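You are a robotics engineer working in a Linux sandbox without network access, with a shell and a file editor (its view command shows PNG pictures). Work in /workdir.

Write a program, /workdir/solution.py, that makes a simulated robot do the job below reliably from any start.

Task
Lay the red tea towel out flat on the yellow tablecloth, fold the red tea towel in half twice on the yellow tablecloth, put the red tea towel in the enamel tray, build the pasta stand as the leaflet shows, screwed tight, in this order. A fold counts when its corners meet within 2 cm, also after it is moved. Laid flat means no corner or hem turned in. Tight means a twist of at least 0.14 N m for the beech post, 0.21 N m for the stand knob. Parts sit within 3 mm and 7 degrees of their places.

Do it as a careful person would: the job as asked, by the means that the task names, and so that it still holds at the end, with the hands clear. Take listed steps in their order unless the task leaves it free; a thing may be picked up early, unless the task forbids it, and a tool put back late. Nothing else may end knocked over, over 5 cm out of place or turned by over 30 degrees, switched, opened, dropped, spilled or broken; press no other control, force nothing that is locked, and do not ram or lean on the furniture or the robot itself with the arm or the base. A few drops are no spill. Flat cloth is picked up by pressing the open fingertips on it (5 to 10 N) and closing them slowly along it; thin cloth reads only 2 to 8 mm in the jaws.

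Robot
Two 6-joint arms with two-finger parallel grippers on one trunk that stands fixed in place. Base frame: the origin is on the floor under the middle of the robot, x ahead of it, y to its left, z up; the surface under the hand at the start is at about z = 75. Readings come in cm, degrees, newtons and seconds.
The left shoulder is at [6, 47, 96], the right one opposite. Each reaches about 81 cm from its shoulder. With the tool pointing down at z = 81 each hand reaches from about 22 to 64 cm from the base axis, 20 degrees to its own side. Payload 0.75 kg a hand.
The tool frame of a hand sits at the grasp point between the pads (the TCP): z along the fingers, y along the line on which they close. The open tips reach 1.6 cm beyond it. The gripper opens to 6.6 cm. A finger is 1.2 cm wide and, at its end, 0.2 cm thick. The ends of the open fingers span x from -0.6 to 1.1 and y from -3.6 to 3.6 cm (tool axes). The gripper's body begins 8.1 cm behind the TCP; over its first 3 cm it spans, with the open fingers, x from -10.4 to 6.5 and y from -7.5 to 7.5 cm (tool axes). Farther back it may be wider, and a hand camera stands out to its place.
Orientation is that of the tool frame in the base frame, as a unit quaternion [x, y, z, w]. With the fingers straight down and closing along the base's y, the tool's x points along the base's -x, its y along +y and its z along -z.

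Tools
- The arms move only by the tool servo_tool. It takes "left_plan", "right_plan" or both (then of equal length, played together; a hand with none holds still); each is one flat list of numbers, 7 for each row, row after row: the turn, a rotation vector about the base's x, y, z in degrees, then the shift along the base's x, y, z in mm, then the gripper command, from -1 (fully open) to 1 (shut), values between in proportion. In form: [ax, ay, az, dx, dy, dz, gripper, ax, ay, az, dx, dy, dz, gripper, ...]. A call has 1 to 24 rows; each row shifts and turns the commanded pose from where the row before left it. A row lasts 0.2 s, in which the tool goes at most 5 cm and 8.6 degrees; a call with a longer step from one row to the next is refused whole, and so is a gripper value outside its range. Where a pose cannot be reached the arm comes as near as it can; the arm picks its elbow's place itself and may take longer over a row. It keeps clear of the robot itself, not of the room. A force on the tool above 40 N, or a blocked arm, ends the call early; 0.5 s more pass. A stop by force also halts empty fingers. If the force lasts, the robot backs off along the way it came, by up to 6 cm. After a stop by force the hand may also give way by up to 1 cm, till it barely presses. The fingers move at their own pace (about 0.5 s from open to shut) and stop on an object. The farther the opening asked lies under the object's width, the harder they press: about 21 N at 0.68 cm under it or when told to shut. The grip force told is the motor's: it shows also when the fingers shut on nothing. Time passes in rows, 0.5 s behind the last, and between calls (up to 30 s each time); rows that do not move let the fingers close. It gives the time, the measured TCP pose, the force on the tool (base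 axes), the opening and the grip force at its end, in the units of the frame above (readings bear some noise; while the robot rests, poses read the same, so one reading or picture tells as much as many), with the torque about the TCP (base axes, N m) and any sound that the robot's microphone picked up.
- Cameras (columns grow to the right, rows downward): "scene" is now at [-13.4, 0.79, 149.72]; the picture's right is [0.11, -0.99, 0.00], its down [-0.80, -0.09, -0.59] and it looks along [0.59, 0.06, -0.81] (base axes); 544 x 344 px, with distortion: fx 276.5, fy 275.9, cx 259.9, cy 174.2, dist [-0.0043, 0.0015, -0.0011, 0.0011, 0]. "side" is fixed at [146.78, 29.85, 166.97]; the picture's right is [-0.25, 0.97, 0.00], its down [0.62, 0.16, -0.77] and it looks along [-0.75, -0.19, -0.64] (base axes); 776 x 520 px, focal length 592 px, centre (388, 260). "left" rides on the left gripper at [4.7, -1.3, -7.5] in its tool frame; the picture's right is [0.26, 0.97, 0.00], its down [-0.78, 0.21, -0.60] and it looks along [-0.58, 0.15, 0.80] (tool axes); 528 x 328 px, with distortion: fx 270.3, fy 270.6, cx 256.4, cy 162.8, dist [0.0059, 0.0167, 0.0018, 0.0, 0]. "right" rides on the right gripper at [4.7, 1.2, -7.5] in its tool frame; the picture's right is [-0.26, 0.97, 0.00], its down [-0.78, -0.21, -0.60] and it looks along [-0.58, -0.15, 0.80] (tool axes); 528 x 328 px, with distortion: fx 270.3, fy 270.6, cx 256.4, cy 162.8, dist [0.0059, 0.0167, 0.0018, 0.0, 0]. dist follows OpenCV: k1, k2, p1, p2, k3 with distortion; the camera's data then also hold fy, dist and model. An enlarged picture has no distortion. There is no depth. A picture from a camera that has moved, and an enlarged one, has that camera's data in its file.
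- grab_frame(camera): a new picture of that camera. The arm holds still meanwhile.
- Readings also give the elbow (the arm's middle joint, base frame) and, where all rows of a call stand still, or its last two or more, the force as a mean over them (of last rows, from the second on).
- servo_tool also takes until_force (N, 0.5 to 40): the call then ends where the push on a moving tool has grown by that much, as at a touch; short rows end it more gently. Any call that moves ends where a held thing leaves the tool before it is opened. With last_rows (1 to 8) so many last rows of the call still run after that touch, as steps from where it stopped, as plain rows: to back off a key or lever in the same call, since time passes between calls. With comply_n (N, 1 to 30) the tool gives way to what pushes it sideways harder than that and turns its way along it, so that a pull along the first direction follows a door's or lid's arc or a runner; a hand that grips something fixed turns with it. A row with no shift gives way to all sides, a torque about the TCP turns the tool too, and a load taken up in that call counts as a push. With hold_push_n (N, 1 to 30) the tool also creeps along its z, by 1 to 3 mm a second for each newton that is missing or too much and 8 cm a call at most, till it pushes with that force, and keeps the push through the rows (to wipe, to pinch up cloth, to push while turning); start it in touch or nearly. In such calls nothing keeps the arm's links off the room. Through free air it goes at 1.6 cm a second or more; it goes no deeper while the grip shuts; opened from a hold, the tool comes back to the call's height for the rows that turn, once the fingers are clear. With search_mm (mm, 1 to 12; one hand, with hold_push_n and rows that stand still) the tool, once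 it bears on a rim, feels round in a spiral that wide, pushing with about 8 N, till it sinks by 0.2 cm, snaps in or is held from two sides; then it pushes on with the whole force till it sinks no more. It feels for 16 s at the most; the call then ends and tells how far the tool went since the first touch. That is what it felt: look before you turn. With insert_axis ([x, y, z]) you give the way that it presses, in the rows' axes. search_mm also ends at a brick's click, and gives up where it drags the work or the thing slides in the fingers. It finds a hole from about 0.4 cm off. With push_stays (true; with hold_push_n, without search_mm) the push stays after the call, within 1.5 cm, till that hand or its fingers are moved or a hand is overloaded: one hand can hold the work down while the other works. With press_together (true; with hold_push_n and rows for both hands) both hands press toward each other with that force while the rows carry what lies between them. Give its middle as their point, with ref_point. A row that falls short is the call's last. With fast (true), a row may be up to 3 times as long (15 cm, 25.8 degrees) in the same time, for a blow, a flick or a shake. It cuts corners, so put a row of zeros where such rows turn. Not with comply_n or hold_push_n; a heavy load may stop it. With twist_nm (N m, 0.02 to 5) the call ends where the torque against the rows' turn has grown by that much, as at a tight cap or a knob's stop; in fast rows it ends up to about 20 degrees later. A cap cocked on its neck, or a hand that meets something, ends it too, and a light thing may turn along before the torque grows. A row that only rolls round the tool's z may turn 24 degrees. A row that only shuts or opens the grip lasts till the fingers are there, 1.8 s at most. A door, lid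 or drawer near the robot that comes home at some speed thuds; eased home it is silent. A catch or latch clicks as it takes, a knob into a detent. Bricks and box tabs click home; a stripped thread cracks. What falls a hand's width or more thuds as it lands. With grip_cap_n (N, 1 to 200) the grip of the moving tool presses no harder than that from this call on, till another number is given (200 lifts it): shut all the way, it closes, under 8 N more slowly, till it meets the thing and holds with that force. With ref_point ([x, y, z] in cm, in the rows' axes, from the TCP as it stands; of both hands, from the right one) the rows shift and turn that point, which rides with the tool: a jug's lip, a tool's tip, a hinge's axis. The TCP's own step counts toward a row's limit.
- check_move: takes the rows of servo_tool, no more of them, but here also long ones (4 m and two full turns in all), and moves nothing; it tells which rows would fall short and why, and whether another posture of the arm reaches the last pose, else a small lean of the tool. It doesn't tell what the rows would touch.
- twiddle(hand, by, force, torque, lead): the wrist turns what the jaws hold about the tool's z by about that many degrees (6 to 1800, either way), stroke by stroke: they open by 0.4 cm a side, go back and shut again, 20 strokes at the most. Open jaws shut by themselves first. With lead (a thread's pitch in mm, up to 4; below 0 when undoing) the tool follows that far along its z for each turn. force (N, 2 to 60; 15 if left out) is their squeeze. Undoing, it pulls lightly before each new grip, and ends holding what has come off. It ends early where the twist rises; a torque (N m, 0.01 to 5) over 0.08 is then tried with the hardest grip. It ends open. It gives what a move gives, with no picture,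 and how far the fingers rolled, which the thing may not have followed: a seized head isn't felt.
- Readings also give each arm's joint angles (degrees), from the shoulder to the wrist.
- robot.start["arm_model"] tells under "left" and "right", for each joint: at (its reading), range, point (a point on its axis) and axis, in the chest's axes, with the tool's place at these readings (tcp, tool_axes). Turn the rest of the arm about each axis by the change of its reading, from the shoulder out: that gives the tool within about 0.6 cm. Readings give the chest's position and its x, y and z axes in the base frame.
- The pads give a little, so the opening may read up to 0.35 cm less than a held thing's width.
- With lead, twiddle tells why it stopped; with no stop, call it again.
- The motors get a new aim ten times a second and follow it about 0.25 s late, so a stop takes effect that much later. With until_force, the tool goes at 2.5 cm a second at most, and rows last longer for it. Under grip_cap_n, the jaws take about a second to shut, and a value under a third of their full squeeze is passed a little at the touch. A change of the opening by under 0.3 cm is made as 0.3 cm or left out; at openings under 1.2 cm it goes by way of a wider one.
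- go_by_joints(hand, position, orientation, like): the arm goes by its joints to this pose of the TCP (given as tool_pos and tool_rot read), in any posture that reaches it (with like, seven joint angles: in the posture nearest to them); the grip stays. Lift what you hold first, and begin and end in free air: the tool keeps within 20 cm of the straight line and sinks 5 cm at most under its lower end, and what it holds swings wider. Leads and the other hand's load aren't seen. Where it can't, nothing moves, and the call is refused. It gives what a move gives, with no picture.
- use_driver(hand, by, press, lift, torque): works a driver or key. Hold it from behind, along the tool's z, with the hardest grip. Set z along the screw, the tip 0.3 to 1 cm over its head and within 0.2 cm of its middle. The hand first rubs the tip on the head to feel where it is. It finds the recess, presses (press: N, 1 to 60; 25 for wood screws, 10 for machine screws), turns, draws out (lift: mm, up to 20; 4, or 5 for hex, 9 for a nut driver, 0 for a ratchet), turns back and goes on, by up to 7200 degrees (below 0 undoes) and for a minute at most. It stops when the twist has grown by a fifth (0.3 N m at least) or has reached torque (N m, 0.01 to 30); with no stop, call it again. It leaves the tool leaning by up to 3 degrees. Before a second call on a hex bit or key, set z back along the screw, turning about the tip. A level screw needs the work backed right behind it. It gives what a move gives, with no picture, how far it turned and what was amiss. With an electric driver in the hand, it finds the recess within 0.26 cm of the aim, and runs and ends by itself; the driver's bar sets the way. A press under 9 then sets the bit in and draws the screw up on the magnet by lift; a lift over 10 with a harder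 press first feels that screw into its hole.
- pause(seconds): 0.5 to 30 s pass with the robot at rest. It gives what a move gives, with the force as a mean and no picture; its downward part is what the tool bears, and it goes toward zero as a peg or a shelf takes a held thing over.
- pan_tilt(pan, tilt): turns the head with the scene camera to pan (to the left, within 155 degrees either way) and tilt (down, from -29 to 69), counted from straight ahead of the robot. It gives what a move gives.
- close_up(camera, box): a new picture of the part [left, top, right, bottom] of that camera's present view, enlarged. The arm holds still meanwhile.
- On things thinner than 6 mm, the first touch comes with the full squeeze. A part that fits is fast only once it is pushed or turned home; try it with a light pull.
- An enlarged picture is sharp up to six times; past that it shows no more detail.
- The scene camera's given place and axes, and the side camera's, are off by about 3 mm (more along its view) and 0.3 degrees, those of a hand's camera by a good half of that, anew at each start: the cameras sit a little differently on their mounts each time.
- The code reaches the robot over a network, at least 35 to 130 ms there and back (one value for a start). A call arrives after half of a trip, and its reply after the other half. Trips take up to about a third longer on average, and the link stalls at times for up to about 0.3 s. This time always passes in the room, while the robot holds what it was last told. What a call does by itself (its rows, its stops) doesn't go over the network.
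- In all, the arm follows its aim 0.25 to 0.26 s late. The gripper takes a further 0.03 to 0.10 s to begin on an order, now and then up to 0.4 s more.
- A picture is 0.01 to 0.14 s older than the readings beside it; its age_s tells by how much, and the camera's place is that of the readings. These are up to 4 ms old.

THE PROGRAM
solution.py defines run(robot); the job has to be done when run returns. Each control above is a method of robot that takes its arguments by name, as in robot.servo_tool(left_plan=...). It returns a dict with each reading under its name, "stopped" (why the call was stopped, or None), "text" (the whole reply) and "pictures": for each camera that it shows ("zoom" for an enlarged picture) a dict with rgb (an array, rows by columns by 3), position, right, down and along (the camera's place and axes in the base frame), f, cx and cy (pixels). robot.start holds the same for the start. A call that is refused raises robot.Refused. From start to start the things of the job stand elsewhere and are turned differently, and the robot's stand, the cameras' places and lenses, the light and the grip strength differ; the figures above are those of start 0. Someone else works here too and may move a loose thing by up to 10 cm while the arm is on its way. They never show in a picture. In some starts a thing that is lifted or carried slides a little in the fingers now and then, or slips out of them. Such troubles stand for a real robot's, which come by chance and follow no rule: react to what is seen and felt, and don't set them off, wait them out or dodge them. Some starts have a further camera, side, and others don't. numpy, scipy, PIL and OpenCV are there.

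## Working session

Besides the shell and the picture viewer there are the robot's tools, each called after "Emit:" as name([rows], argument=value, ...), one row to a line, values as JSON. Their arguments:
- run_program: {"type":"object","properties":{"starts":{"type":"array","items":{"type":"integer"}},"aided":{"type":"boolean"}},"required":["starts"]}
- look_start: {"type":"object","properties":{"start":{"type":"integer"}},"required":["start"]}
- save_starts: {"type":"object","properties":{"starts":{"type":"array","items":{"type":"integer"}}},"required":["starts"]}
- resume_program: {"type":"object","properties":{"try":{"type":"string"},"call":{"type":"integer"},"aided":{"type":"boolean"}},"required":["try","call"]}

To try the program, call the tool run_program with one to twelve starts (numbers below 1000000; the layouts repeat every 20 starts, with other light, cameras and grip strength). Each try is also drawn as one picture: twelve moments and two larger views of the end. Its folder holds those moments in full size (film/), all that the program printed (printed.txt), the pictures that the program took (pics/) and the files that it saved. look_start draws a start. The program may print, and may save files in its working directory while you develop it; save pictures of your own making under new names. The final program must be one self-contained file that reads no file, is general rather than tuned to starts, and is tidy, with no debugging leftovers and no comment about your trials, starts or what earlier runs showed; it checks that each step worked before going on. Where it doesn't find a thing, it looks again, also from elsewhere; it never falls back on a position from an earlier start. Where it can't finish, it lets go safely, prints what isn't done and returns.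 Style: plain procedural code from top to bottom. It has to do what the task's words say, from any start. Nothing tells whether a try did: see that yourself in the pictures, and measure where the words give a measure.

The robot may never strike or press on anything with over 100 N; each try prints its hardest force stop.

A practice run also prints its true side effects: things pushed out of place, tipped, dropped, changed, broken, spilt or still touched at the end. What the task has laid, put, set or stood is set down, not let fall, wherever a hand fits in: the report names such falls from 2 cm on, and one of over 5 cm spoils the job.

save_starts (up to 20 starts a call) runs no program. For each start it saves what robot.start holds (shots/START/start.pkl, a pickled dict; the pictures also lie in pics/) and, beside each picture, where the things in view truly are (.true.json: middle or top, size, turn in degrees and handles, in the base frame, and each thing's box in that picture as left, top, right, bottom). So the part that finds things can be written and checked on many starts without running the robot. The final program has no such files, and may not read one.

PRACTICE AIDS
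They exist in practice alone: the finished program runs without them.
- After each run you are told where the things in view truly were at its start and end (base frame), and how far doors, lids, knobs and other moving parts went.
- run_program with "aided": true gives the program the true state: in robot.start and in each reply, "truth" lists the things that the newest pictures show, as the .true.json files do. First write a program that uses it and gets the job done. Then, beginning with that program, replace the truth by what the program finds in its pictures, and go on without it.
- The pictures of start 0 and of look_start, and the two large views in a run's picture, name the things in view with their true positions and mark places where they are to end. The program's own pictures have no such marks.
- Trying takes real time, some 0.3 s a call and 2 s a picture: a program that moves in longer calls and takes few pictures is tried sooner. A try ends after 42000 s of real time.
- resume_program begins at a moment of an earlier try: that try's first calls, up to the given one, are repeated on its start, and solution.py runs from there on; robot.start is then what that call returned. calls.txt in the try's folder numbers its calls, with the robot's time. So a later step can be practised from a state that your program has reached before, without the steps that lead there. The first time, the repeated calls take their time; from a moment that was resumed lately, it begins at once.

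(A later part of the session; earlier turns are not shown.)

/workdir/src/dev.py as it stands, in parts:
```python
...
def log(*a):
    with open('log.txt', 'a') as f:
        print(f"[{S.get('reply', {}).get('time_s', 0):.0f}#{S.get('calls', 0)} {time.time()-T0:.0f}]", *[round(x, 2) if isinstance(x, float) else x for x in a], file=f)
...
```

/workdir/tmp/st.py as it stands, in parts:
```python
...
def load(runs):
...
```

```bash
cd /workdir; for s in 260 272 275 265 273; do echo == $s; python3 - $s <<'E'
import sys,re
t=open(f'runs/157_start{sys.argv[1]}/log.txt').read()
a=t.split('checkpoint even1')[1].split('checkpoint drawn2')[0]
L=a.split('\n')
i=max(k for k,l in enumerate(L) if 'planned' in l)
for l in L[i-2:]: print(l[:200])
E
done; cat tmp/vv.py
```

```text
== 260
[461#266 945] seen 22.2 31.4 68.5 | 20.9 31.2 68.6 | 43.2 29.1 75.9 | 43.6 30.4 75.1 | open 0.42 top 76.6 seen (21.6 13.1) (41.1 11.2) (43.2 29.4) (21.7 30.7)
[461#266 945] out -6.41 [39.18 12.2  75.  ] 0.64 57.4
[461#266 945] planned [41.58 12.52 42.97 26.18]
[465#268 949] vacated 0.0
[465#269 949] edge off right 0.29 80
[465#270 950] edge off left 0.06 95
[469#273 963]     bear left [40.9 26.7 75.1] t1.33 o5.81 F[-4.9  2.3 10.3] right [39.9 12.5 75.6] t0.86 o5.78 F[-6.6 -8.7  7.6]
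[470#274 970]     bear left [40.9 26.8 75.1] t1.38 o5.79 F[-3.8  1.8 10.5] right [39.9 12.6 75.5] t1.40 o5.78 F[-6.9 -8.8  9. ]
[470#274 970]     pressed left [40.9 26.8 75.1] t1.38 o5.79 F[-3.8  1.8 10.5] right [39.9 12.6 75.5] t1.40 o5.78 F[-6.9 -8.8  9. ]
[473#276 981]     bear left [38.9 27.  75.2] t0.69 o1.12 F[ 7.2 -1.1  8.6] right [38.1 12.9 75.6] t1.43 o0.8 F[10.3  9.4  8.5]
[473#276 981]     shut left [38.9 27.  75.2] t0.69 o1.12 F[ 7.2 -1.1  8.6] right [38.1 12.9 75.6] t1.43 o0.8 F[10.3  9.4  8.5]
[474#278 987]     bear left [38.5 27.  75.2] t1.16 o1.14 F[ 4.7 -2.4  9.9] right [38.1 12.9 75.6] t1.46 o0.8 F[9.6 8.7 9. ]
[476#279 992]     bear left [38.4 27.  75.2] t1.31 o1.1 F[ 2.4 -1.1  9.6] right [38.1 12.9 75.6] t1.47 o0.8 F[9.  8.5 8.9]
[478#280 1000]     bear left [38.5 27.  75.9] t1.09 o1.03 F[ 1.9 -0.8 -4.1] right [37.5 12.8 75.6] t1.40 o0.8 F[ 7.8  9.  -0.2]
[478#281 1001]     pinched left [38.5 27.  75.9] t1.09 o1.03 F[ 1.9 -0.8 -4.1] right [37.5 12.8 75.6] t1.40 o0.8 F[ 7.8  9.  -0.2]
[478#281 1001] pinched 22.2 30.4 67.8 | 20.9 30.2 67.9 | 39.5 28.4 78.3 | 40.0 30.4 75.1 | open 0.36 top 78.3 
[478#281 1001] lean 37.29
[482#282 1014]       exact? left [44.3 27.7 85.7] t0.18 o1.03 F[-0.9 -0.3 -3.2] right [43.9 14.4 84.6] t-20.87 o0.67 F[ 5.9  9.1 -2. ]
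[483#283 1017]       exact? left [44.3 27.7 85.8] t0.17 o1.03 F[-0.6 -0.4 -3.7] right [44.2 14.  85.7] t-21.38 o0.67 F[ 8.7 12.9 -1.2]
[485#284 1022] 
== 272
[452#250 880] seen 21.6 30.9 65.7 | 20.6 30.9 65.8 | 40.4 30.6 75.8 | 40.5 31.1 75.1 | open 0.37 top 76.5 seen (22.2 13.0) (39.6 11.7) (40.6 29.9) (22.3 31.7)
[452#250 880] out -3.08 [39.5 12.  75. ] 0.62 57.01
[452#250 880] planned [39.93 13.23 40.69 26.81]
[456#252 884] vacated 0.0
[456#253 885] edge off right 0.17 90
[456#254 885] edge off left -0.09 104
[460#257 895]     bear left [38.7 27.  75. ] t1.36 o5.81 F[-3.9  2.7 10.1] right [38.  13.2 75.6] t0.62 o5.79 F[-1.6 -1.8  0.1]
[462#258 898]     bear left [38.7 27.  75. ] t1.46 o5.79 F[-4.3  2.8  9. ] right [38.1 13.5 75.4] t0.96 o5.79 F[-5.6 -7.9  3.2]
[463#259 902]     bear left [38.8 26.9 75. ] t1.24 o5.83 F[-2.6  1.6  8. ] right [38.2 13.7 75.3] t1.51 o5.81 F[-6.2 -8.5  6.9]
[463#259 902]     pressed left [38.8 26.9 75. ] t1.24 o5.83 F[-2.6  1.6  8. ] right [38.2 13.7 75.3] t1.51 o5.81 F[-6.2 -8.5  6.9]
[466#261 912]     bear left [36.6 27.  75.1] t0.34 o1.1 F[ 8.  -2.9  9.1] right [36.5 13.8 75.4] t0.64 o0.79 F[6.8 8.5 9. ]
[466#261 912]     shut left [36.6 27.  75.1] t0.34 o1.1 F[ 8.  -2.9  9.1] right [36.5 13.8 75.4] t0.64 o0.79 F[6.8 8.5 9. ]
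[467#263 918]     bear left [36.4 26.9 75.1] t0.46 o1.17 F[ 5.  -1.3  9.3] right [36.5 13.8 75.4] t0.64 o0.79 F[7.4 7.8 8.6]
[469#264 927]     bear left [36.3 26.9 75.1] t0.66 o1.08 F[ 4.3 -1.6  8.7] right [36.5 13.8 75.4] t0.64 o0.79 F[7.1 7.5 8.9]
[471#265 934]     bear left [36.3 26.9 75.8] t0.47 o1.03 F[ 3.3 -2.4 -2.7] right [36.  13.8 75.4] t0.71 o0.64 F[ 5.8  7.8 -1.2]
[471#266 935]     pinched left [36.3 26.9 75.8] t0.47 o1.03 F[ 3.3 -2.4 -2.7] right [36.  13.8 75.4] t0.71 o0.64 F[ 5.8  7.8 -1.2]
[471#266 935] pinched 21.5 30.1 64.8 | 20.5 29.6 64.9 | 36.5 28.6 79.3 | 37.5 30.4 76.1 | open 0.31 top 79.3 
[471#266 935] lean 38.96
[476#267 951]       exact? left [44.6 27.3 85.4] t0.71 o1.03 F[-6.   2.5  0.6] right [44.  14.1 84.4] t-19.22 o0.33 F[-3.7 -3.7 -1.2]
[477#268 955]       exact? left [44.8 27.2 86.2] t-0.14 o1.03 F[ 0.3 -0.5 -3.5] right [44.8 14.1 86.8] t-20.85 o0.33 F[ 4.5  7.6 -1.6]
[480#270 963] 
== 275
[534#308 1073] seen 21.9 31.9 67.5 | 19.7 31.6 66.8 | 41.1 29.9 75.6 | 41.5 30.4 75.1 | open 0.4 top 76.0 seen (21.5 12.4) (38.5 11.1) (40.5 29.0) (21.2 31.2)
[534#308 1073] out -6.61 [38.8 11.8 75. ] 0.66 56.44
[534#308 1073] planned [38.98 12.51 40.26 25.86]
[538#310 1077] vacated 0.0
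[538#311 1077] edge off right 0.04 96
[538#312 1078] edge off left -0.29 110
[542#315 1086]     bear left [38.8 26.2 75. ] t1.24 o5.83 F[-5.7  3.1 10.5] right [37.3 12.8 75.4] t0.85 o5.85 F[-5.1 -8.   5.3]
[543#316 1090]     bear left [38.8 26.2 75. ] t1.35 o5.8 F[-5.4  2.7  8.2] right [37.3 12.8 75.3] t1.44 o5.83 F[-5.6 -9.   8.4]
[543#316 1090]     pressed left [38.8 26.2 75. ] t1.35 o5.8 F[-5.4  2.7  8.2] right [37.3 12.8 75.3] t1.44 o5.83 F[-5.6 -9.   8.4]
[546#318 1101]     bear left [36.5 26.4 75. ] t0.99 o1.03 F[ 7.  -3.   8.6] right [35.6 13.2 75.4] t0.70 o1.12 F[8.3 7.5 8.6]
[546#318 1101]     shut left [36.5 26.4 75. ] t0.99 o1.03 F[ 7.  -3.   8.6] right [35.6 13.2 75.4] t0.70 o1.12 F[8.3 7.5 8.6]
[548#320 1108]     bear left [36.2 26.4 75. ] t1.12 o1.15 F[ 4.2 -1.5  9.9] right [35.5 13.2 75.4] t0.86 o1.12 F[7.6 7.1 9.1]
[549#321 1114]     bear left [36.1 26.5 75. ] t1.37 o1.15 F[ 0.8 -0.3  7.2] right [35.5 13.2 75.4] t0.87 o1.12 F[7.5 6.9 9.2]
[551#322 1120]     bear left [36.1 26.5 75.6] t1.23 o1.13 F[-1.2 -0.6 -4.3] right [34.9 13.2 75.5] t0.73 o1.03 F[ 4.   5.2 -1. ]
[551#323 1121]     pinched left [36.1 26.5 75.6] t1.23 o1.13 F[-1.2 -0.6 -4.3] right [34.9 13.2 75.5] t0.73 o1.03 F[ 4.   5.2 -1. ]
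[551#323 1121] pinched 21.2 31.1 66.1 | 20.5 30.1 66.0 | 37.7 28.6 78.4 | 39.5 29.1 76.4 | open 0.32 top 78.4 
[551#323 1121] lean 35.9
[555#324 1135]       exact? left [43.5 27.1 85.7] t-0.13 o1.13 F[-6.   2.5 -0.4] right [43.  13.9 84.9] t-19.95 o1.03 F[ 2.3  3.9 -2. ]
[557#325 1139]       exact? left [43.5 27.  85.7] t-0.12 o1.13 F[-4.9  1.4 -0.7] right [43.4 13.7 85.9] t-20.60 o1.03 F[ 7.8 12.7 -1.5]
[558#326 1144] 
== 265
[420#235 827] seen 22.2 31.1 67.7 | 20.6 31.6 67.9 | 42.5 30.2 75.7 | 42.1 30.6 75.7 | open 0.4 top 77.0 seen (21.9 13.2) (40.9 12.0) (42.6 30.1) (22.2 31.8)
[420#235 827] out -5.37 [40.35 12.4  75.  ] 0.66 57.14
[420#235 827] planned [41.16 13.46 42.37 26.93]
[424#237 831] vacated 0.0
[424#238 832] edge off right 0.08 92
[424#239 832] edge off left 0.18 89
[428#241 839]     bear left [40.2 27.2 75. ] t1.17 o5.86 F[-3.2  2.9  9.5] right [39.6 13.6 75.4] t1.17 o5.82 F[-5.5 -7.7  5.2]
[428#241 839]     pressed left [40.2 27.2 75. ] t1.17 o5.86 F[-3.2  2.9  9.5] right [39.6 13.6 75.4] t1.17 o5.82 F[-5.5 -7.7  5.2]
[430#243 853]     bear left [37.8 27.1 75.1] t0.38 o0.42 F[ 5.  -2.9  9.2] right [37.5 14.2 75.4] t0.68 o0.45 F[7.3 9.  8.5]
[430#243 853]     shut left [37.8 27.1 75.1] t0.38 o0.42 F[ 5.  -2.9  9.2] right [37.5 14.2 75.4] t0.68 o0.45 F[7.3 9.  8.5]
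[432#245 862]     bear left [37.5 27.2 75.6] t1.05 o0.4 F[-0.4 -1.6 -3.5] right [37.1 14.1 75.5] t0.73 o0.36 F[ 5.4  7.9 -2.5]
[432#246 863]     pinched left [37.5 27.2 75.6] t1.05 o0.4 F[-0.4 -1.6 -3.5] right [37.1 14.1 75.5] t0.73 o0.36 F[ 5.4  7.9 -2.5]
[432#246 863] pinched 22.2 30.9 67.9 | 20.4 31.4 69.0 | 38.2 29.9 77.5 | 37.6 28.9 77.7 | open 0.34 top 79.0 
[432#246 863] lean 37.7
[436#247 878]       exact? left [44.7 27.6 85.7] t0.13 o0.38 F[-6.   3.5 -0.7] right [44.3 14.5 84.8] t-19.53 o0.36 F[ 1.   3.2 -2.1]
[438#248 882]       exact? left [44.7 27.6 85.7] t0.14 o0.38 F[-5.8  2.1 -0.3] right [44.7 14.4 85.9] t-20.23 o0.36 F[ 2.2  5.4 -2.3]
[440#249 888] 
== 273
[430#239 791] seen 21.5 30.6 64.2 | 20.0 30.8 64.5 | 39.3 30.1 75.8 | 38.9 31.4 75.1 | open 0.34 top 76.6 seen (21.5 12.3) (37.8 12.0) (39.1 30.3) (21.7 31.5)
[430#239 791] out -4.03 [38.01 12.2  75.  ] 0.59 56.91
[430#239 791] planned [38.35 13.26 38.75 26.97]
[434#241 795] vacated 0.0
[434#242 796] edge off right 0.38 81
[434#243 797] edge off left -0.21 104
[438#246 806]     bear left [37.3 27.  75. ] t0.60 o5.83 F[-5.2  4.7 11.1] right [36.3 13.3 75.4] t1.36 o5.8 F[-5.4 -9.5  6.3]
[439#247 811]     bear left [37.3 26.9 75. ] t0.84 o5.8 F[-4.5  4.1  5.2] right [36.4 13.5 75.5] t1.29 o5.8 F[-5.4 -8.7  9. ]
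[441#248 817]     bear left [37.3 26.9 75. ] t1.52 o5.8 F[-6.1  5.  10.1] right [36.4 13.5 75.5] t1.29 o5.8 F[-5.1 -9.5  9.3]
[441#248 817]     pressed left [37.3 26.9 75. ] t1.52 o5.8 F[-6.1  5.  10.1] right [36.4 13.5 75.5] t1.29 o5.8 F[-5.1 -9.5  9.3]
[443#250 829]     bear left [35.2 26.8 75.1] t1.19 o0.78 F[ 7.5 -3.3  8.8] right [34.5 13.7 75.5] t0.49 o0.84 F[7.9 9.3 9.6]
[443#250 829]     shut left [35.2 26.8 75.1] t1.19 o0.78 F[ 7.5 -3.3  8.8] right [34.5 13.7 75.5] t0.49 o0.84 F[7.9 9.3 9.6]
[445#252 839]     bear left [35.1 26.6 75.7] t0.68 o0.43 F[ 1.3 -2.1 -4.2] right [33.9 13.7 75.6] t0.89 o0.65 F[ 6.1  9.7 -1. ]
[445#253 840]     pinched left [35.1 26.6 75.7] t0.68 o0.43 F[ 1.3 -2.1 -4.2] right [33.9 13.7 75.6] t0.89 o0.65 F[ 6.1  9.7 -1. ]
[445#253 840] pinched 21.6 31.9 65.7 | 20.2 32.0 66.1 | 35.5 26.8 77.9 | 36.6 29.4 77.5 | open 0.29 top 78.6 
[445#253 840] lean 35.0
[450#254 857]       exact? left [43.4 27.2 85.5] t1.22 o0.43 F[-5.8  1.1 -0.8] right [43.3 14.3 84.1] t-20.41 o0.59 F[-3.6 -2.2  0. ]
[451#255 862]       exact? left [44.3 27.2 86.2] t-0.18 o0.43 F[-0.9 -1.7 -2.8] right [44.2 14.2 86.3] t-21.29 o0.59 F[ 5.5 10.5 -1.7]
[453#256 869] 
# vv.py COLS W run:pattern ... : raw pictures of several runs
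import sys,pickle,glob,numpy as np,cv2,os
os.path.exists("/workdir/tmp/m.png") and os.remove("/workdir/tmp/m.png")
cols,W=int(sys.argv[1]),int(sys.argv[2]);ims=[]
for a in sys.argv[3:]:
    r,n,*sl=a.split(':',2);fs=sorted(glob.glob(f'/workdir/runs/{r}*/pic_*{n}.pkl'))
    for f in eval(f"fs[{sl[0]}]") if sl else fs:
        p=pickle.load(open(f,'rb'));p=p['rgb'] if isinstance(p,dict) else p
        im=cv2.resize(np.ascontiguousarray(p[...,::-1]).astype(np.uint8),(W,int(W*.64)),interpolation=cv2.INTER_AREA);cv2.putText(im,r+' '+os.path.basename(f)[4:-4],(4,14),0,.5,(255,0,0));ims.append(im)
while len(ims)%cols: ims.append(ims[0]*0)
cv2.imwrite('/workdir/tmp/m.png',np.vstack([np.hstack(ims[i:i+cols]) for i in range(0,len(ims),cols)]))
```

```bash
cd /workdir; python3 tmp/vv.py 3 520 157_start260:0275_left 157_start260:0277_left 157_start260:0281_left 157_start272:0260_left 157_start272:0262_left 157_start272:0266_left 157_start265:0242_left 157_start265:0244_left 157_start265:0246_left 157_start273:0249_left 157_start273:0251_left 157_start273:0253_left
```

```text
(no output)
```

View /workdir/tmp/m.png

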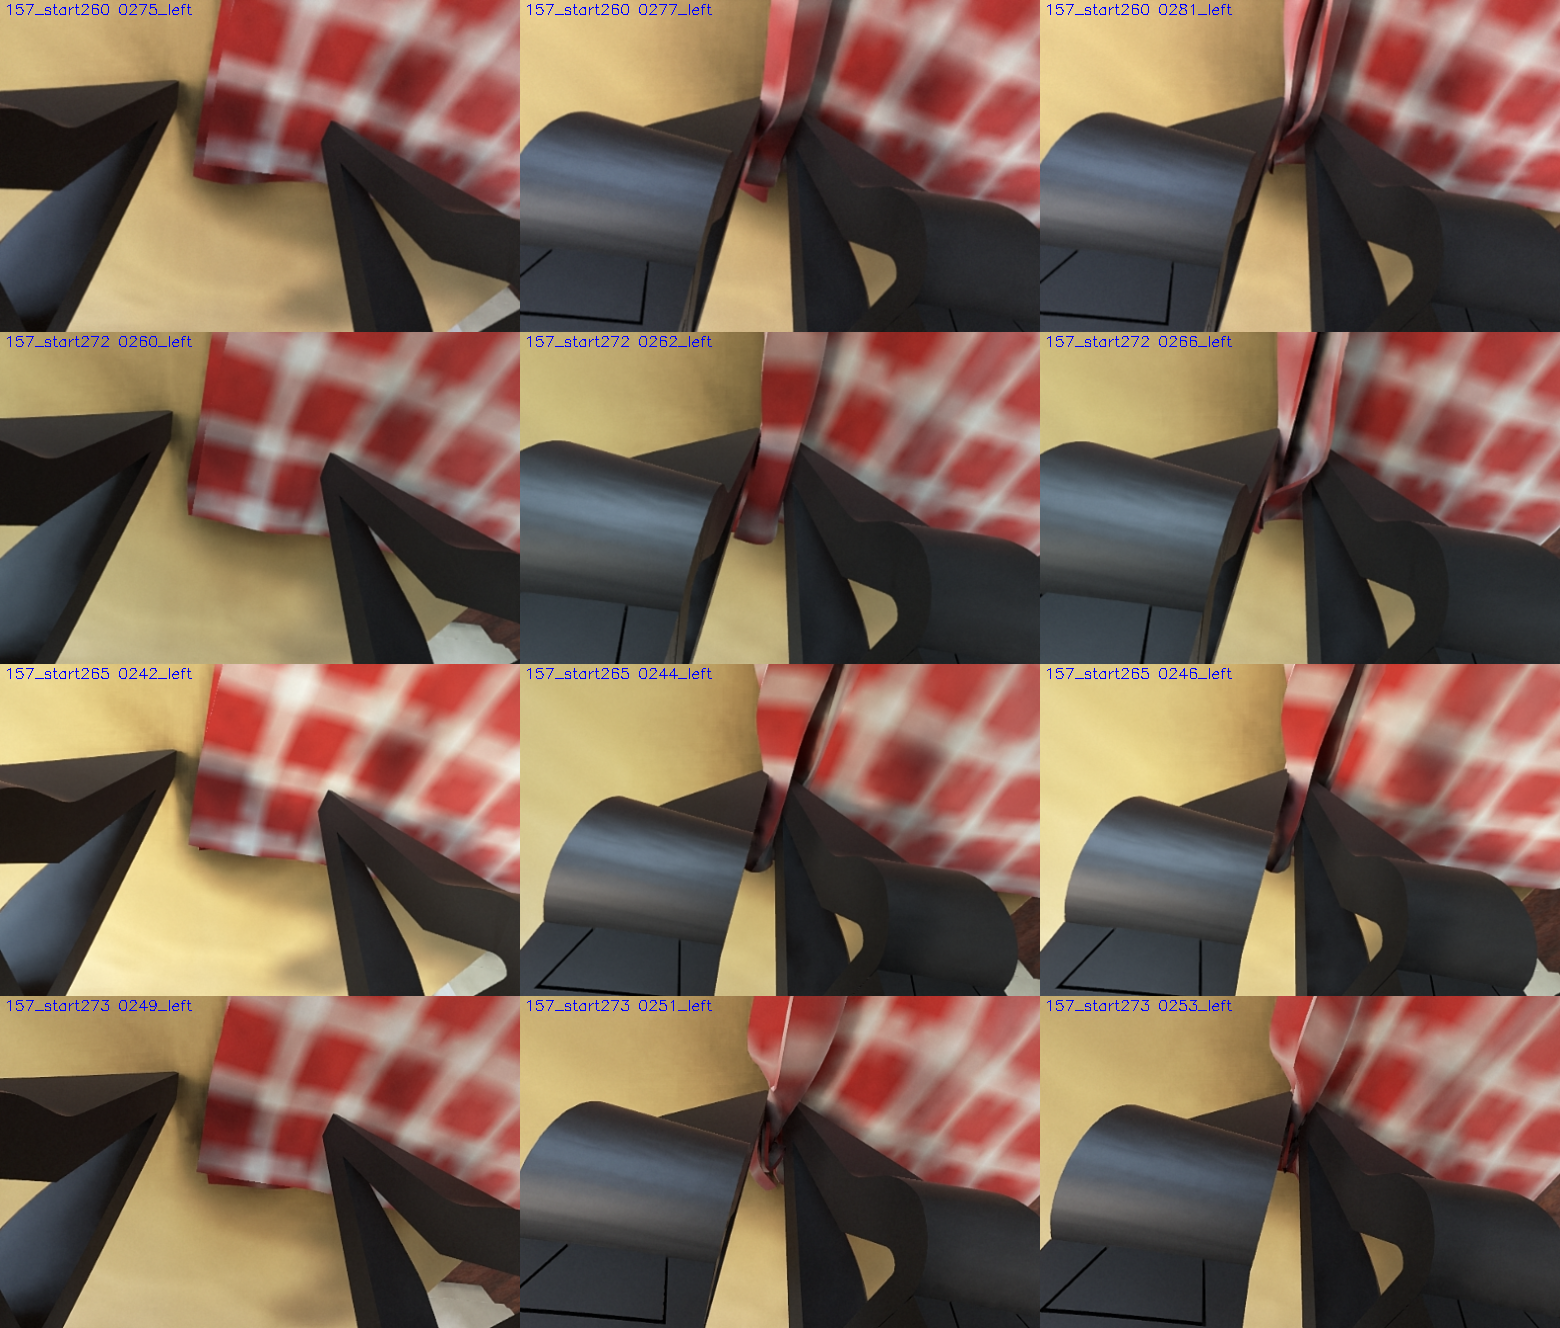

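```bash
cd /workdir; cat > tmp/zc.py <<'E'
# zc.py COLS x0,y0,x1,y1 SCALE run:pic ... : crops of raw pictures
import sys,pickle,glob,numpy as np,cv2,os
cols=int(sys.argv[1]);x0,y0,x1,y1=map(int,sys.argv[2].split(','));k=float(sys.argv[3]);ims=[]
for a in sys.argv[4:]:
    r,n=a.split(':')
    for f in sorted(glob.glob(f'/workdir/runs/{r}*/pic_*{n}.pkl')):
        p=pickle.load(open(f,'rb'));p=p['rgb'] if isinstance(p,dict) else p
        p=(255*(p[y0:y1,x0:x1,::-1]/255.)**.6).astype(np.uint8)
        im=cv2.resize(p,None,fx=k,fy=k,interpolation=cv2.INTER_CUBIC);cv2.putText(im,r[-3:]+' '+os.path.basename(f)[4:-4],(4,14),0,.5,(255,0,0));ims.append(im)
while len(ims)%cols: ims.append(ims[0]*0)
cv2.imwrite('/workdir/tmp/m.png',np.vstack([np.hstack(ims[i:i+cols]) for i in range(0,len(ims),cols)]))
E
python3 tmp/zc.py 4 195,50,315,230 3 157_start260:0277_left 157_start260:0281_left 157_start272:0262_left 157_start272:0266_left 157_start275:0319_left 157_start275:0323_left $(for s in 262; do grep -a -A12 'planned' runs/157_start$s/log.txt | grep -a -E ' (shut|pinched) left' | tail -2 | sed -E 's/.*#([0-9]+) .*(shut|pinched).*/\1 \2/' | awk -v s=$s '{printf "157_start%s:%04d_left ", s, $1+($2=="shut")}'; done)
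```

```text
(no output)
```

View /workdir/tmp/m.png

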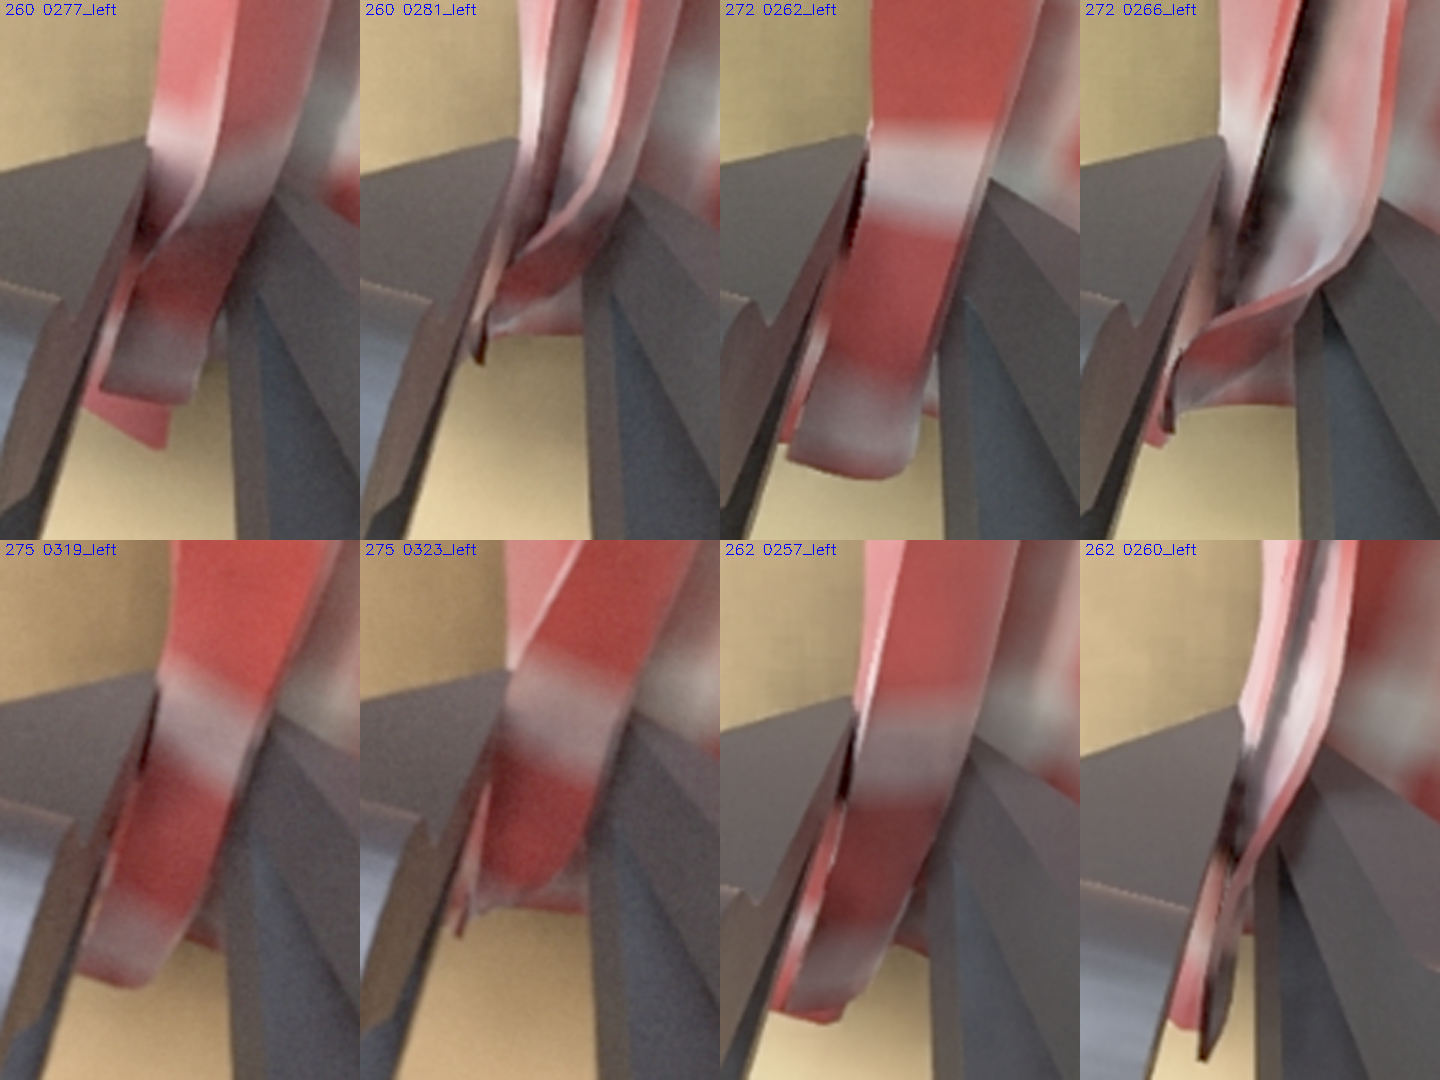

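```bash
cd /workdir
sed -n 1,345p src/stand.py
```

```text
# ---------------------------------------------------------------- handling the parts

WIDTH = dict(foot=0.8, post=2.2, hub=2 * FACE, washer=2.6, knob=3.0, rod=1.0)  # between the fingers
BOARD = 0.9  # the height of the board on which the kit is laid out


def lookalikes(pic):
    """The poses of lying rods that would look like the stand's post and the rods in its hub."""
    spans = [foot() + np.outer((z, z + 8), UP) for z in (3, 8, 13) if S["built"]]
    spans += [socket(hole)[0] + np.outer((0, 12), hanging(hole)[:, 2]) for hole in S["filled"]]
    return [((a + b) / 2, lying(bearing(b - a))) for a, b in (on_level(pic, project(pic, span), TABLE + USUAL["rod"]) for span in spans)]


def forget(name):
    """Gives up a place at which a part has been expected in vain."""
    S["misled"].setdefault(kind_of(name), []).append(S["parts"].pop(name))


def find(name):
    """Searches the table for a part that is not where it was, from several head positions."""
    kind = kind_of(name)
    park(*(hand for hand in HANDS if not holds(hand) or S["held"][hand][0] != "stand"), height=TABLE + 31 * bool(S["built"]))
    for pan, tilt in ((None, None), (-15, 58), (25, 58), (0, 40)):
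        if pan is not None:
            point_head(pan, tilt)
        others, pics = [pose for other, pose in S["parts"].items() if kind_of(other) == kind], table_views()
        false = lookalikes(pics[0]) * (kind == "rod") + S["misled"].get(kind, []) * (pan is None)
        found = search(pics, kind, 1, others + false) or search(pics, kind, 1, false)
        if found:
            break
    if pan is not None:
        point_head(*HEAD)
    need(found, f"the {kind} is not found")
    S["parts"] = {other: pose for other, pose in S["parts"].items() if kind_of(other) != kind or not overlap(kind, pose, found[0])}
    S["parts"][name] = found[0]
    S["strays"].add(name)


def spot(hand, name):
    """Corrects the place of a part by a picture of the hand's camera, and tells whether it is there.

    Of a part that has strayed only the scene camera's line of sight is known: it may lie on the board or beside it.
    """
    kind, (p, R), eye = kind_of(name), S["parts"][name], S["lens"]["scene"]["eye"]
    pic, lowest = look(hand, extent(kind, p, R), 3), TABLE + WIDTH[kind] / 2 * (kind in LYING)
    levels = {p[2], lowest, lowest + BOARD} if name in S["strays"] else {p[2]}
    fits, covers = [], known_shapes(name)
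    for off in (0.4 * np.sqrt(k) * heading(137.5 * k) for k in range(13)):
        for start in (eye + (p - eye) * (z - eye[2]) / (p[2] - eye[2]) for z in levels):
            for turn in (0, 15, -15) if kind == "hub" else (0,):
                seen, axes, share = refine([pic], kind, start + off, rot(turn * UP) @ R, 0.8 - 0.5 * bool(off.any()), covers=covers)
                share -= 0.15 * (kind == "rod" and not right_colour(pic, kind, seen, axes))  # its shadow has the same outline
                fits.append((share - 0.15 * norm(seen - start), share, seen, axes))
        _, share, seen, axes = max(fits, key=lambda f: f[0])
        if share > CLEAR[kind] + 0.1:
            break
    log('spot', name, seen, seen - p, rotvec(axes @ R.T), share)
    S["parts"][name] = seen, axes
    S["strays"].discard(name)
    return share > 0.8 * CLEAR[kind]


def take(hand, name, grasp, opening, within=0.1, height=11):
    """Picks a part up; grasp gives the tool's pose for the part's."""
    if name not in S["parts"]:
        find(name)
    p, R = grasp(*S["parts"][name])
    back = unit(UP * (kind_of(name) == "rod") - 2 * R[:, 2])  # the rods lie so near the robot that the hand has to come more steeply
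    travel({hand: (drawn_in(hand, p + 7 * back, R), R)}, TABLE + height, opening=OPEN)
    if not spot(hand, name):
        forget(name)
        raise Failed(f"the {kind_of(name)} is not where it was")
    at, turned = S["parts"].pop(name)
    p, R = grasp(at, turned)
    move(hand, p + 3 * back, R, opening=opening)
    settle(hand, p + 3 * back, R, 0.25, tries=2)
    if not move(hand, p, R, step=1.2)["stopped"]:
        settle(hand, p, R, within, tries=3)
        here, axes = pose(hand)
        S["held"][hand] = name, R.T @ (at - p) + axes.T @ (p - here) * (1, 0, 1), R.T @ turned
        grip(hand, 0)
        log('take', name, axes.T @ (here - p), rotvec(axes @ R.T), S["force"][hand], S["opening"][hand])
    if not holds(hand):
        release(hand)
        raise Failed(f"the fingers miss the {kind_of(name)}")


def holds(hand):
    """Whether the fingers are as far apart as the part that they should hold."""
    name = S["held"].get(hand, [""])[0]
    return bool(name) and abs(S["opening"][hand] - WIDTH.get(kind_of(name), WIDTH["knob"]) + 0.15) < 0.35


def held_pose(hand):
    (p, R), (_, at, turned) = pose(hand), S["held"][hand]
    return p + R @ at, R @ turned


def holding_at(hand, p, R):
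    """The tool pose that brings the held part to p, turned as the tool is at R."""
    return p - R @ S["held"][hand][1], R


def release(hand, by=1.6):
    """Opens the fingers and draws them back."""
    S["held"].pop(hand, None)
    grip(hand, min(max(S["opening"][hand] + by, 2.5), OPEN))
    shift(hand, -5 * pose(hand)[1][:, 2], step=1.5, rest=0)


def set_down(hand, p, R):
    """Lowers the held part till it stands at p, and lets go."""
    name, goal = S["held"][hand][0], holding_at(hand, p, R)[0]
    reach({hand: (goal + 0.9 * UP, R)}, 0.3, 1.5)
    for _ in range(6):
        before = pose(hand)[0][2]
        shift(hand, min(goal[2] - before, -0.3) * UP, step=0.5)
        log('  down', pose(hand)[0] - goal, S["force"][hand])
        if pose(hand)[0][2] < goal[2] + 0.06 or before - 0.08 < pose(hand)[0][2] < goal[2] + 0.35:
            break
    here, turned = held_pose(hand)
    S["parts"][name] = at_height(here, p[2]), turn_onto(turned[:, 2], UP) @ turned
    release(hand)


def lay_down(p, R, length):
    """The right hand lays its long part down, ending at that pose; an arc round the part's far end levels it however it hangs in the fingers."""
    name, way = S["held"]["right"][0], unit(at_height(-R[:, 0], 0))
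    arc = [(p + length * (1 - heading(a)[0]) * way + (0.3 + length * heading(a)[1]) * UP, rot(-a / 4 * R[:, 1]) @ R) for a in range(80, -1, -20)]
    travel({"right": arc[0]})
    carry({"right": arc[1:]}, 1.5)
    release("right")
    find(name)


def outward(hand, p):
    return bearing(p - shoulder(hand))


def leaning(hand, point, R, toward, spare=2.0, grip_point=ORIGIN):
    """The tool pose with grip_point (tool axes) at point, leaning from R toward a heading as far as the reach asks."""
    for lean in range(0, 80, 2):
        axes = rot(lean * heading(toward - 90)) @ R
        if norm(point - axes @ (grip_point + 20 * UP) - shoulder(hand)) < REACH - spare:
            break
    return point - axes @ grip_point, axes


def fit_held(hand, pics, loose, swings=(0,)):
    """Corrects how the part lies in the hand by pictures of it; it may have slid, or swung round the closing line by one of swings."""
    name, (p, R), (here, axes) = S["held"][hand][0], held_pose(hand), pose(hand)
    shapes, covers, pivot, best = SHAPES[kind_of(name)], known_shapes(), here + 0.8 * axes[:, 2], (p, R, 0.0)
    for reach, swing in ((reach, swing) for reach in (0.7, 1.8) for swing in swings):
        turn = rot(swing * axes[:, 1])
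        found = fit(pics, shapes, pivot + turn @ (p - pivot), turn @ R, loose, reach, covers, axes)[:3]
        best = max(best, found, key=lambda f: f[2] - 0.05 * norm(f[0] - p))
        if best[2] > CLEAR[kind_of(name)] + 0.08 * (reach < 1 and swing != swings[-1]):
            break
    seen, R, share, _ = fit(pics, shapes, *best[:2], loose, 0.3, covers, axes)
    log('held', name, seen - foot(), 'by', axes.T @ (seen - p), 'at', axes.T @ (seen - here), 'axis', axes.T @ R[:, 2], 'tilt', angle(R[:, 2], UP), share)
    if share > 0.65 * CLEAR[kind_of(name)]:
        S["held"][hand] = name, axes.T @ (seen - here), axes.T @ R
    return share > 0.65 * CLEAR[kind_of(name)]


def see_held(hand, cameras, loose, swings):
    """Looks how the part lies in the hand, and tells whether it is seen there."""
    points = extent(kind_of(S["held"][hand][0]), *held_pose(hand))
    return holds(hand) and fit_held(hand, [look(camera, points, 1.5 + 0.2 * max(swings)) for camera in cameras], loose, swings)


def line_up(hand, p, axis, within=0.06):
    """Brings the held part to p, and its axis along axis."""
    R, at = turn_onto(held_pose(hand)[1][:, 2], axis) @ pose(hand)[1], S["held"][hand][1]
    if norm(p - R @ at - pose(hand)[0]) > 0.5:
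        move(hand, p - R @ at, R, step=1.2)
    return settle(hand, p - R @ at, R, within, at, along=axis)


def roll(hand, by, step=23.5, **options):
    """Turns the tool about its own axis by the last joint alone; tells how far it went, and whether it was stopped."""
    n, before = min(int(abs(by) / step) + 1, 24), S["q"][hand][5]
    rows = row((ORIGIN, LEVEL), (ORIGIN, rot(S["aim"][hand][:, 2] * by / n)), S["grip"][hand]) * n
    reply = call("servo_tool", **{hand + "_plan": rows}, **options)
    log('  roll', by, before - S["q"][hand][5], reply[hand + "_moment"], S["force"][hand], pose(hand)[0], rotvec(turn_onto(pose(hand)[1][:, 2], -UP)), S["opening"][hand])
    return before - S["q"][hand][5], bool(reply["stopped"])


def wind_to(hand, joint):
    """Rolls the free hand till its last joint has that angle."""
    go_to(hand, np.r_[S["q"][hand][:5], joint])


# ---------------------------------------------------------------- seeing the stand

ENTRY = dict(post=3.4, hub=24.35, washer=25.9, knob=25.9)  # the height over the table at which a part meets what it goes on
SEAT = dict(post=2.2, hub=22.2, washer=24.4, knob=24.8)  # and the height at which it ends
TIGHT = dict(post=0.14, knob=0.21)  # N m
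THREAD = 0.55  # how much higher a threaded part stands before it is turned
HOLES = SEAT["hub"] + 1.1
ROD, SOCKET, DROOP = 7.25, 1.63, 1.7  # half the length of a rod, how deep it goes into the hub, and how far it then hangs
SLANT = 43  # how far the fingers lean that hold a rod


def foot():
    return S["parts"]["foot"][0]


def stand_yaw():
    return bearing(S["parts"]["foot"][1][:, 0])


def place_stand(p, yaw):
    S["parts"]["foot"] = at_height(p, TABLE), rot(yaw * UP)


def fit_stand(pic, height, covers=(), turns=(0,), reach=0.8):
    """Where a picture shows the stand, judged at that height, its yaw, and the share of its outline found; the hub may have turned by one of turns."""
    (p, R), best = S["parts"]["foot"], None
    shapes = placed(shapes_of("foot"), -height * UP, LEVEL)
    for turn in turns:
        found = fit([pic], shapes, p + height * UP, rot(turn * UP) @ R, (0.6, 0.6, 0.2, 0.5, 0.5, 4), reach, covers)[:3]
        best = max(best or found, found, key=lambda f: f[2])
        if best[2] > 0.75:
            break
    log('   stand', pic.get('hand'), best[0] - height * UP - p, bearing(best[1][:, 0]), angle(best[1][:, 2], UP), best[2])
    return best[0] - height * UP, bearing(best[1][:, 0]), best[2]


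def need_stand(seen):
    """If the stand is not seen at its place, looks for its foot round about, and has the step begin again."""
    if not seen:
        for p, _ in search([look("scene", foot(), 22)], "foot"):
            place_stand(on_level(S["lens"]["scene"], project(S["lens"]["scene"], p), TABLE), stand_yaw())
        raise Failed("the stand is not where it was")


def spot_stand(height):
    """Corrects the place of the stand's top, which has that height, by the scene camera and then by the left hand's."""
    seen = False
    for camera, turns, reach in (("scene", (0, -9, 9, -18, 18), 1.8), ("left", (0,), 0.4)):
        p, yaw, share = fit_stand(look(camera, [foot() + 2 * UP, foot() + (height - 3) * UP], 7), height, (), turns, reach)
        if share > 0.5:
            place_stand(p, yaw)
            seen = True
    need_stand(seen)


def gauge(hand, cameras, point, margin, loose):
    """Corrects where the held part is believed to be, relative to the stand, by pictures that show both round point."""
    kind, pics = kind_of(S["held"][hand][0]), []
    for camera in cameras:
        pic = look(camera, point, margin)
        p, yaw, share = fit_stand(pic, point[2] - TABLE, placed(SHAPES[kind], *held_pose(hand)))
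        if share > 0.45:
            place_stand(foot() if pics else p, yaw)
            pics.append(dict(pic, eye=pic["eye"] + foot() - p))
    swings = (0, 5, -5, 11, -11, 18, -18) if kind in LYING else (0,)
    need_stand(pics)
    need(holds(hand) and len(pics) > 1 and fit_held(hand, pics, loose, swings), f"the {kind} is not seen at the stand")


def socket(hole):
    """The mouth of one of the hub's eight holes, and the way into it."""
    out = heading(stand_yaw() + 45 * hole)
    return foot() + HOLES * UP + FACE * out, -out


def hanging(hole):
    """The axes of a rod in its hole; its own axis points outward."""
    return lying(stand_yaw() + 45 * hole) @ rot((0, DROOP, 0))


def note_rods():
    """Lets the rods that are in the hub count as things that hide others."""
    p, R = S["parts"]["foot"]
    rods = [drum(socket(hole)[0], socket(hole)[0] + 13 * hanging(hole)[:, 2], 0.75, (0, 0), False) for hole in S["filled"]]
    S["built"] = [s for s in S["built"] if s["circles"] or s["lines"]] + placed(rods, -R.T @ p, R.T)


def turn_by_rods(pic):
    """Corrects how the stand is turned by where the picture shows the rods that are in its hub."""
    covers, yaws, shown = [s for s in placed(shapes_of("foot"), *S["parts"]["foot"]) if s["circles"] or s["lines"]], np.arange(0, 360, 1.5), []
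    for yaw in yaws:
        ends = foot() + HOLES * UP + np.outer((FACE + 3, FACE + 12), (lying(yaw) @ rot((0, DROOP, 0)))[:, 2])
        _, pixels, normals = edges(pic, [drum(*ends, 0.5, (0, 0))], covers)
        aside = np.linspace(-0.7, 0.7, 15)[:, None] * pic["f"] / norm(ends[0] - pic["eye"])
        shown.append(edge_strength(pic, pixels[:, None] + aside * normals[0], normals[:, None])[0].mean(0).max() if len(pixels) > 12 else 0.3)
    score = sum(np.roll(shown, -30 * hole) * (1 if hole in S["filled"] else -0.5) for hole in range(8))
    log('   by rods', stand_yaw(), yaws[np.argmax(score - abs(wrap(yaws - stand_yaw())) / 400)], score.max(), np.median(score))
    place_stand(foot(), yaws[np.argmax(score - abs(wrap(yaws - stand_yaw())) / 400)])


def see_rods(turned=False):
    """For each hole, how clearly the scene camera shows a rod in it, from -1 to 1, and how far that rod stands out beyond its place."""
    pic = look("scene", foot() + HOLES * UP, 17)
    p, yaw, share = fit_stand(pic, HOLES, reach=1.5, turns=(0, -9, 9, -18, 18))
    need_stand(share > 0.45)
    if turned and len(S["filled"]) > 2:
        place_stand(p, yaw)
        turn_by_rods(pic)
        p, yaw, _ = fit_stand(pic, HOLES, reach=0.5)
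    place_stand(p, yaw)
    pic["eye"] = pic["eye"] + foot() - p
    covers = [s for s in placed(shapes_of("foot"), *S["parts"]["foot"]) if s["circles"] or s["lines"]]

    def shown(mouth, axis, low, high, rims=(0, 0)):
        _, pixels, normals = edges(pic, [drum(mouth + low * axis, mouth + high * axis, 0.5, rims)], covers, 2)
        return edge_strength(pic, pixels[:, None], normals[:, None])[0].mean() if len(pixels) > 5 else 0.3

    clear, out, end = np.zeros(8), np.zeros(8), 2 * ROD - SOCKET + 0.15
    for hole in range(8):
        mouth, R = socket(hole)[0], hanging(hole)
        mouth, R, share, _ = fit([pic], stack((0.3, end - 0.5, 0.5, (0, 0))), mouth, R, (0.04, 0.04, 0, 1, 1, 0), 0.25, covers, R)
        clear[hole] = np.clip(4 * share - 2, -1, 1) * (share > 0)
        out[hole] = max(np.arange(-0.6, 1.7, 0.05), key=lambda d: shown(mouth, R[:, 2], end + d - 1, end + d - 0.15, (0, 1))
                        - shown(mouth, R[:, 2], end + d + 0.15, end + d + 1))
    log('   see_rods', clear, out)
    return clear, out


# ---------------------------------------------------------------- building the stand

def building_site():
    """A bare place on the tablecloth where the left hand can work straight down and the right hand reaches the hub."""
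    bare = table_map(look("scene", box_corners((22, 66), (0, 45), (TABLE,))), TABLE)["bare"].astype(np.uint8)
    room = cv2.distanceTransform(cv2.morphologyEx(bare, cv2.MORPH_CLOSE, disc(0.6)), cv2.DIST_L2, 5) * CELL
    points = places(np.dstack(np.indices(room.shape)))
    cost = np.linalg.norm(points - at_height(shoulder("left") + vec(36, -27, 0), TABLE), axis=-1) + 8 * np.maximum(8.7 - room, 0)
    need(cost.min() < 7, "there is no room to build where both hands reach")
    return points[np.unravel_index(np.argmin(cost), cost.shape)]


def move_foot(site):
    """Lifts the foot by its stud to the building site; the arm rises only as it draws the load nearer."""
    take("left", "foot", lambda p, R: leaning("left", p + 2.35 * UP, tool(outward("left", p)), outward("left", p), 4.5, FINGERTIP), 3)
    (p, R), toward = pose("left"), unit(at_height(site - pose("left")[0], 0))
    turned = rot(wrap(outward("left", site) - outward("left", p)) * UP) @ R
    path = [(p + 1.6 * UP + 0.3 * toward, R), (p + 3 * UP + 3 * toward, R), holding_at("left", site + 3.6 * UP, turned)]
    need(carry({"left": path}, 1.3, 0.3), "the foot has slipped")
    hs('moved')
    set_down("left", site, turned)
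    p, yaw, share = fit_stand(look("scene", extent("foot", foot(), LEVEL), 3), 2, reach=2)
```

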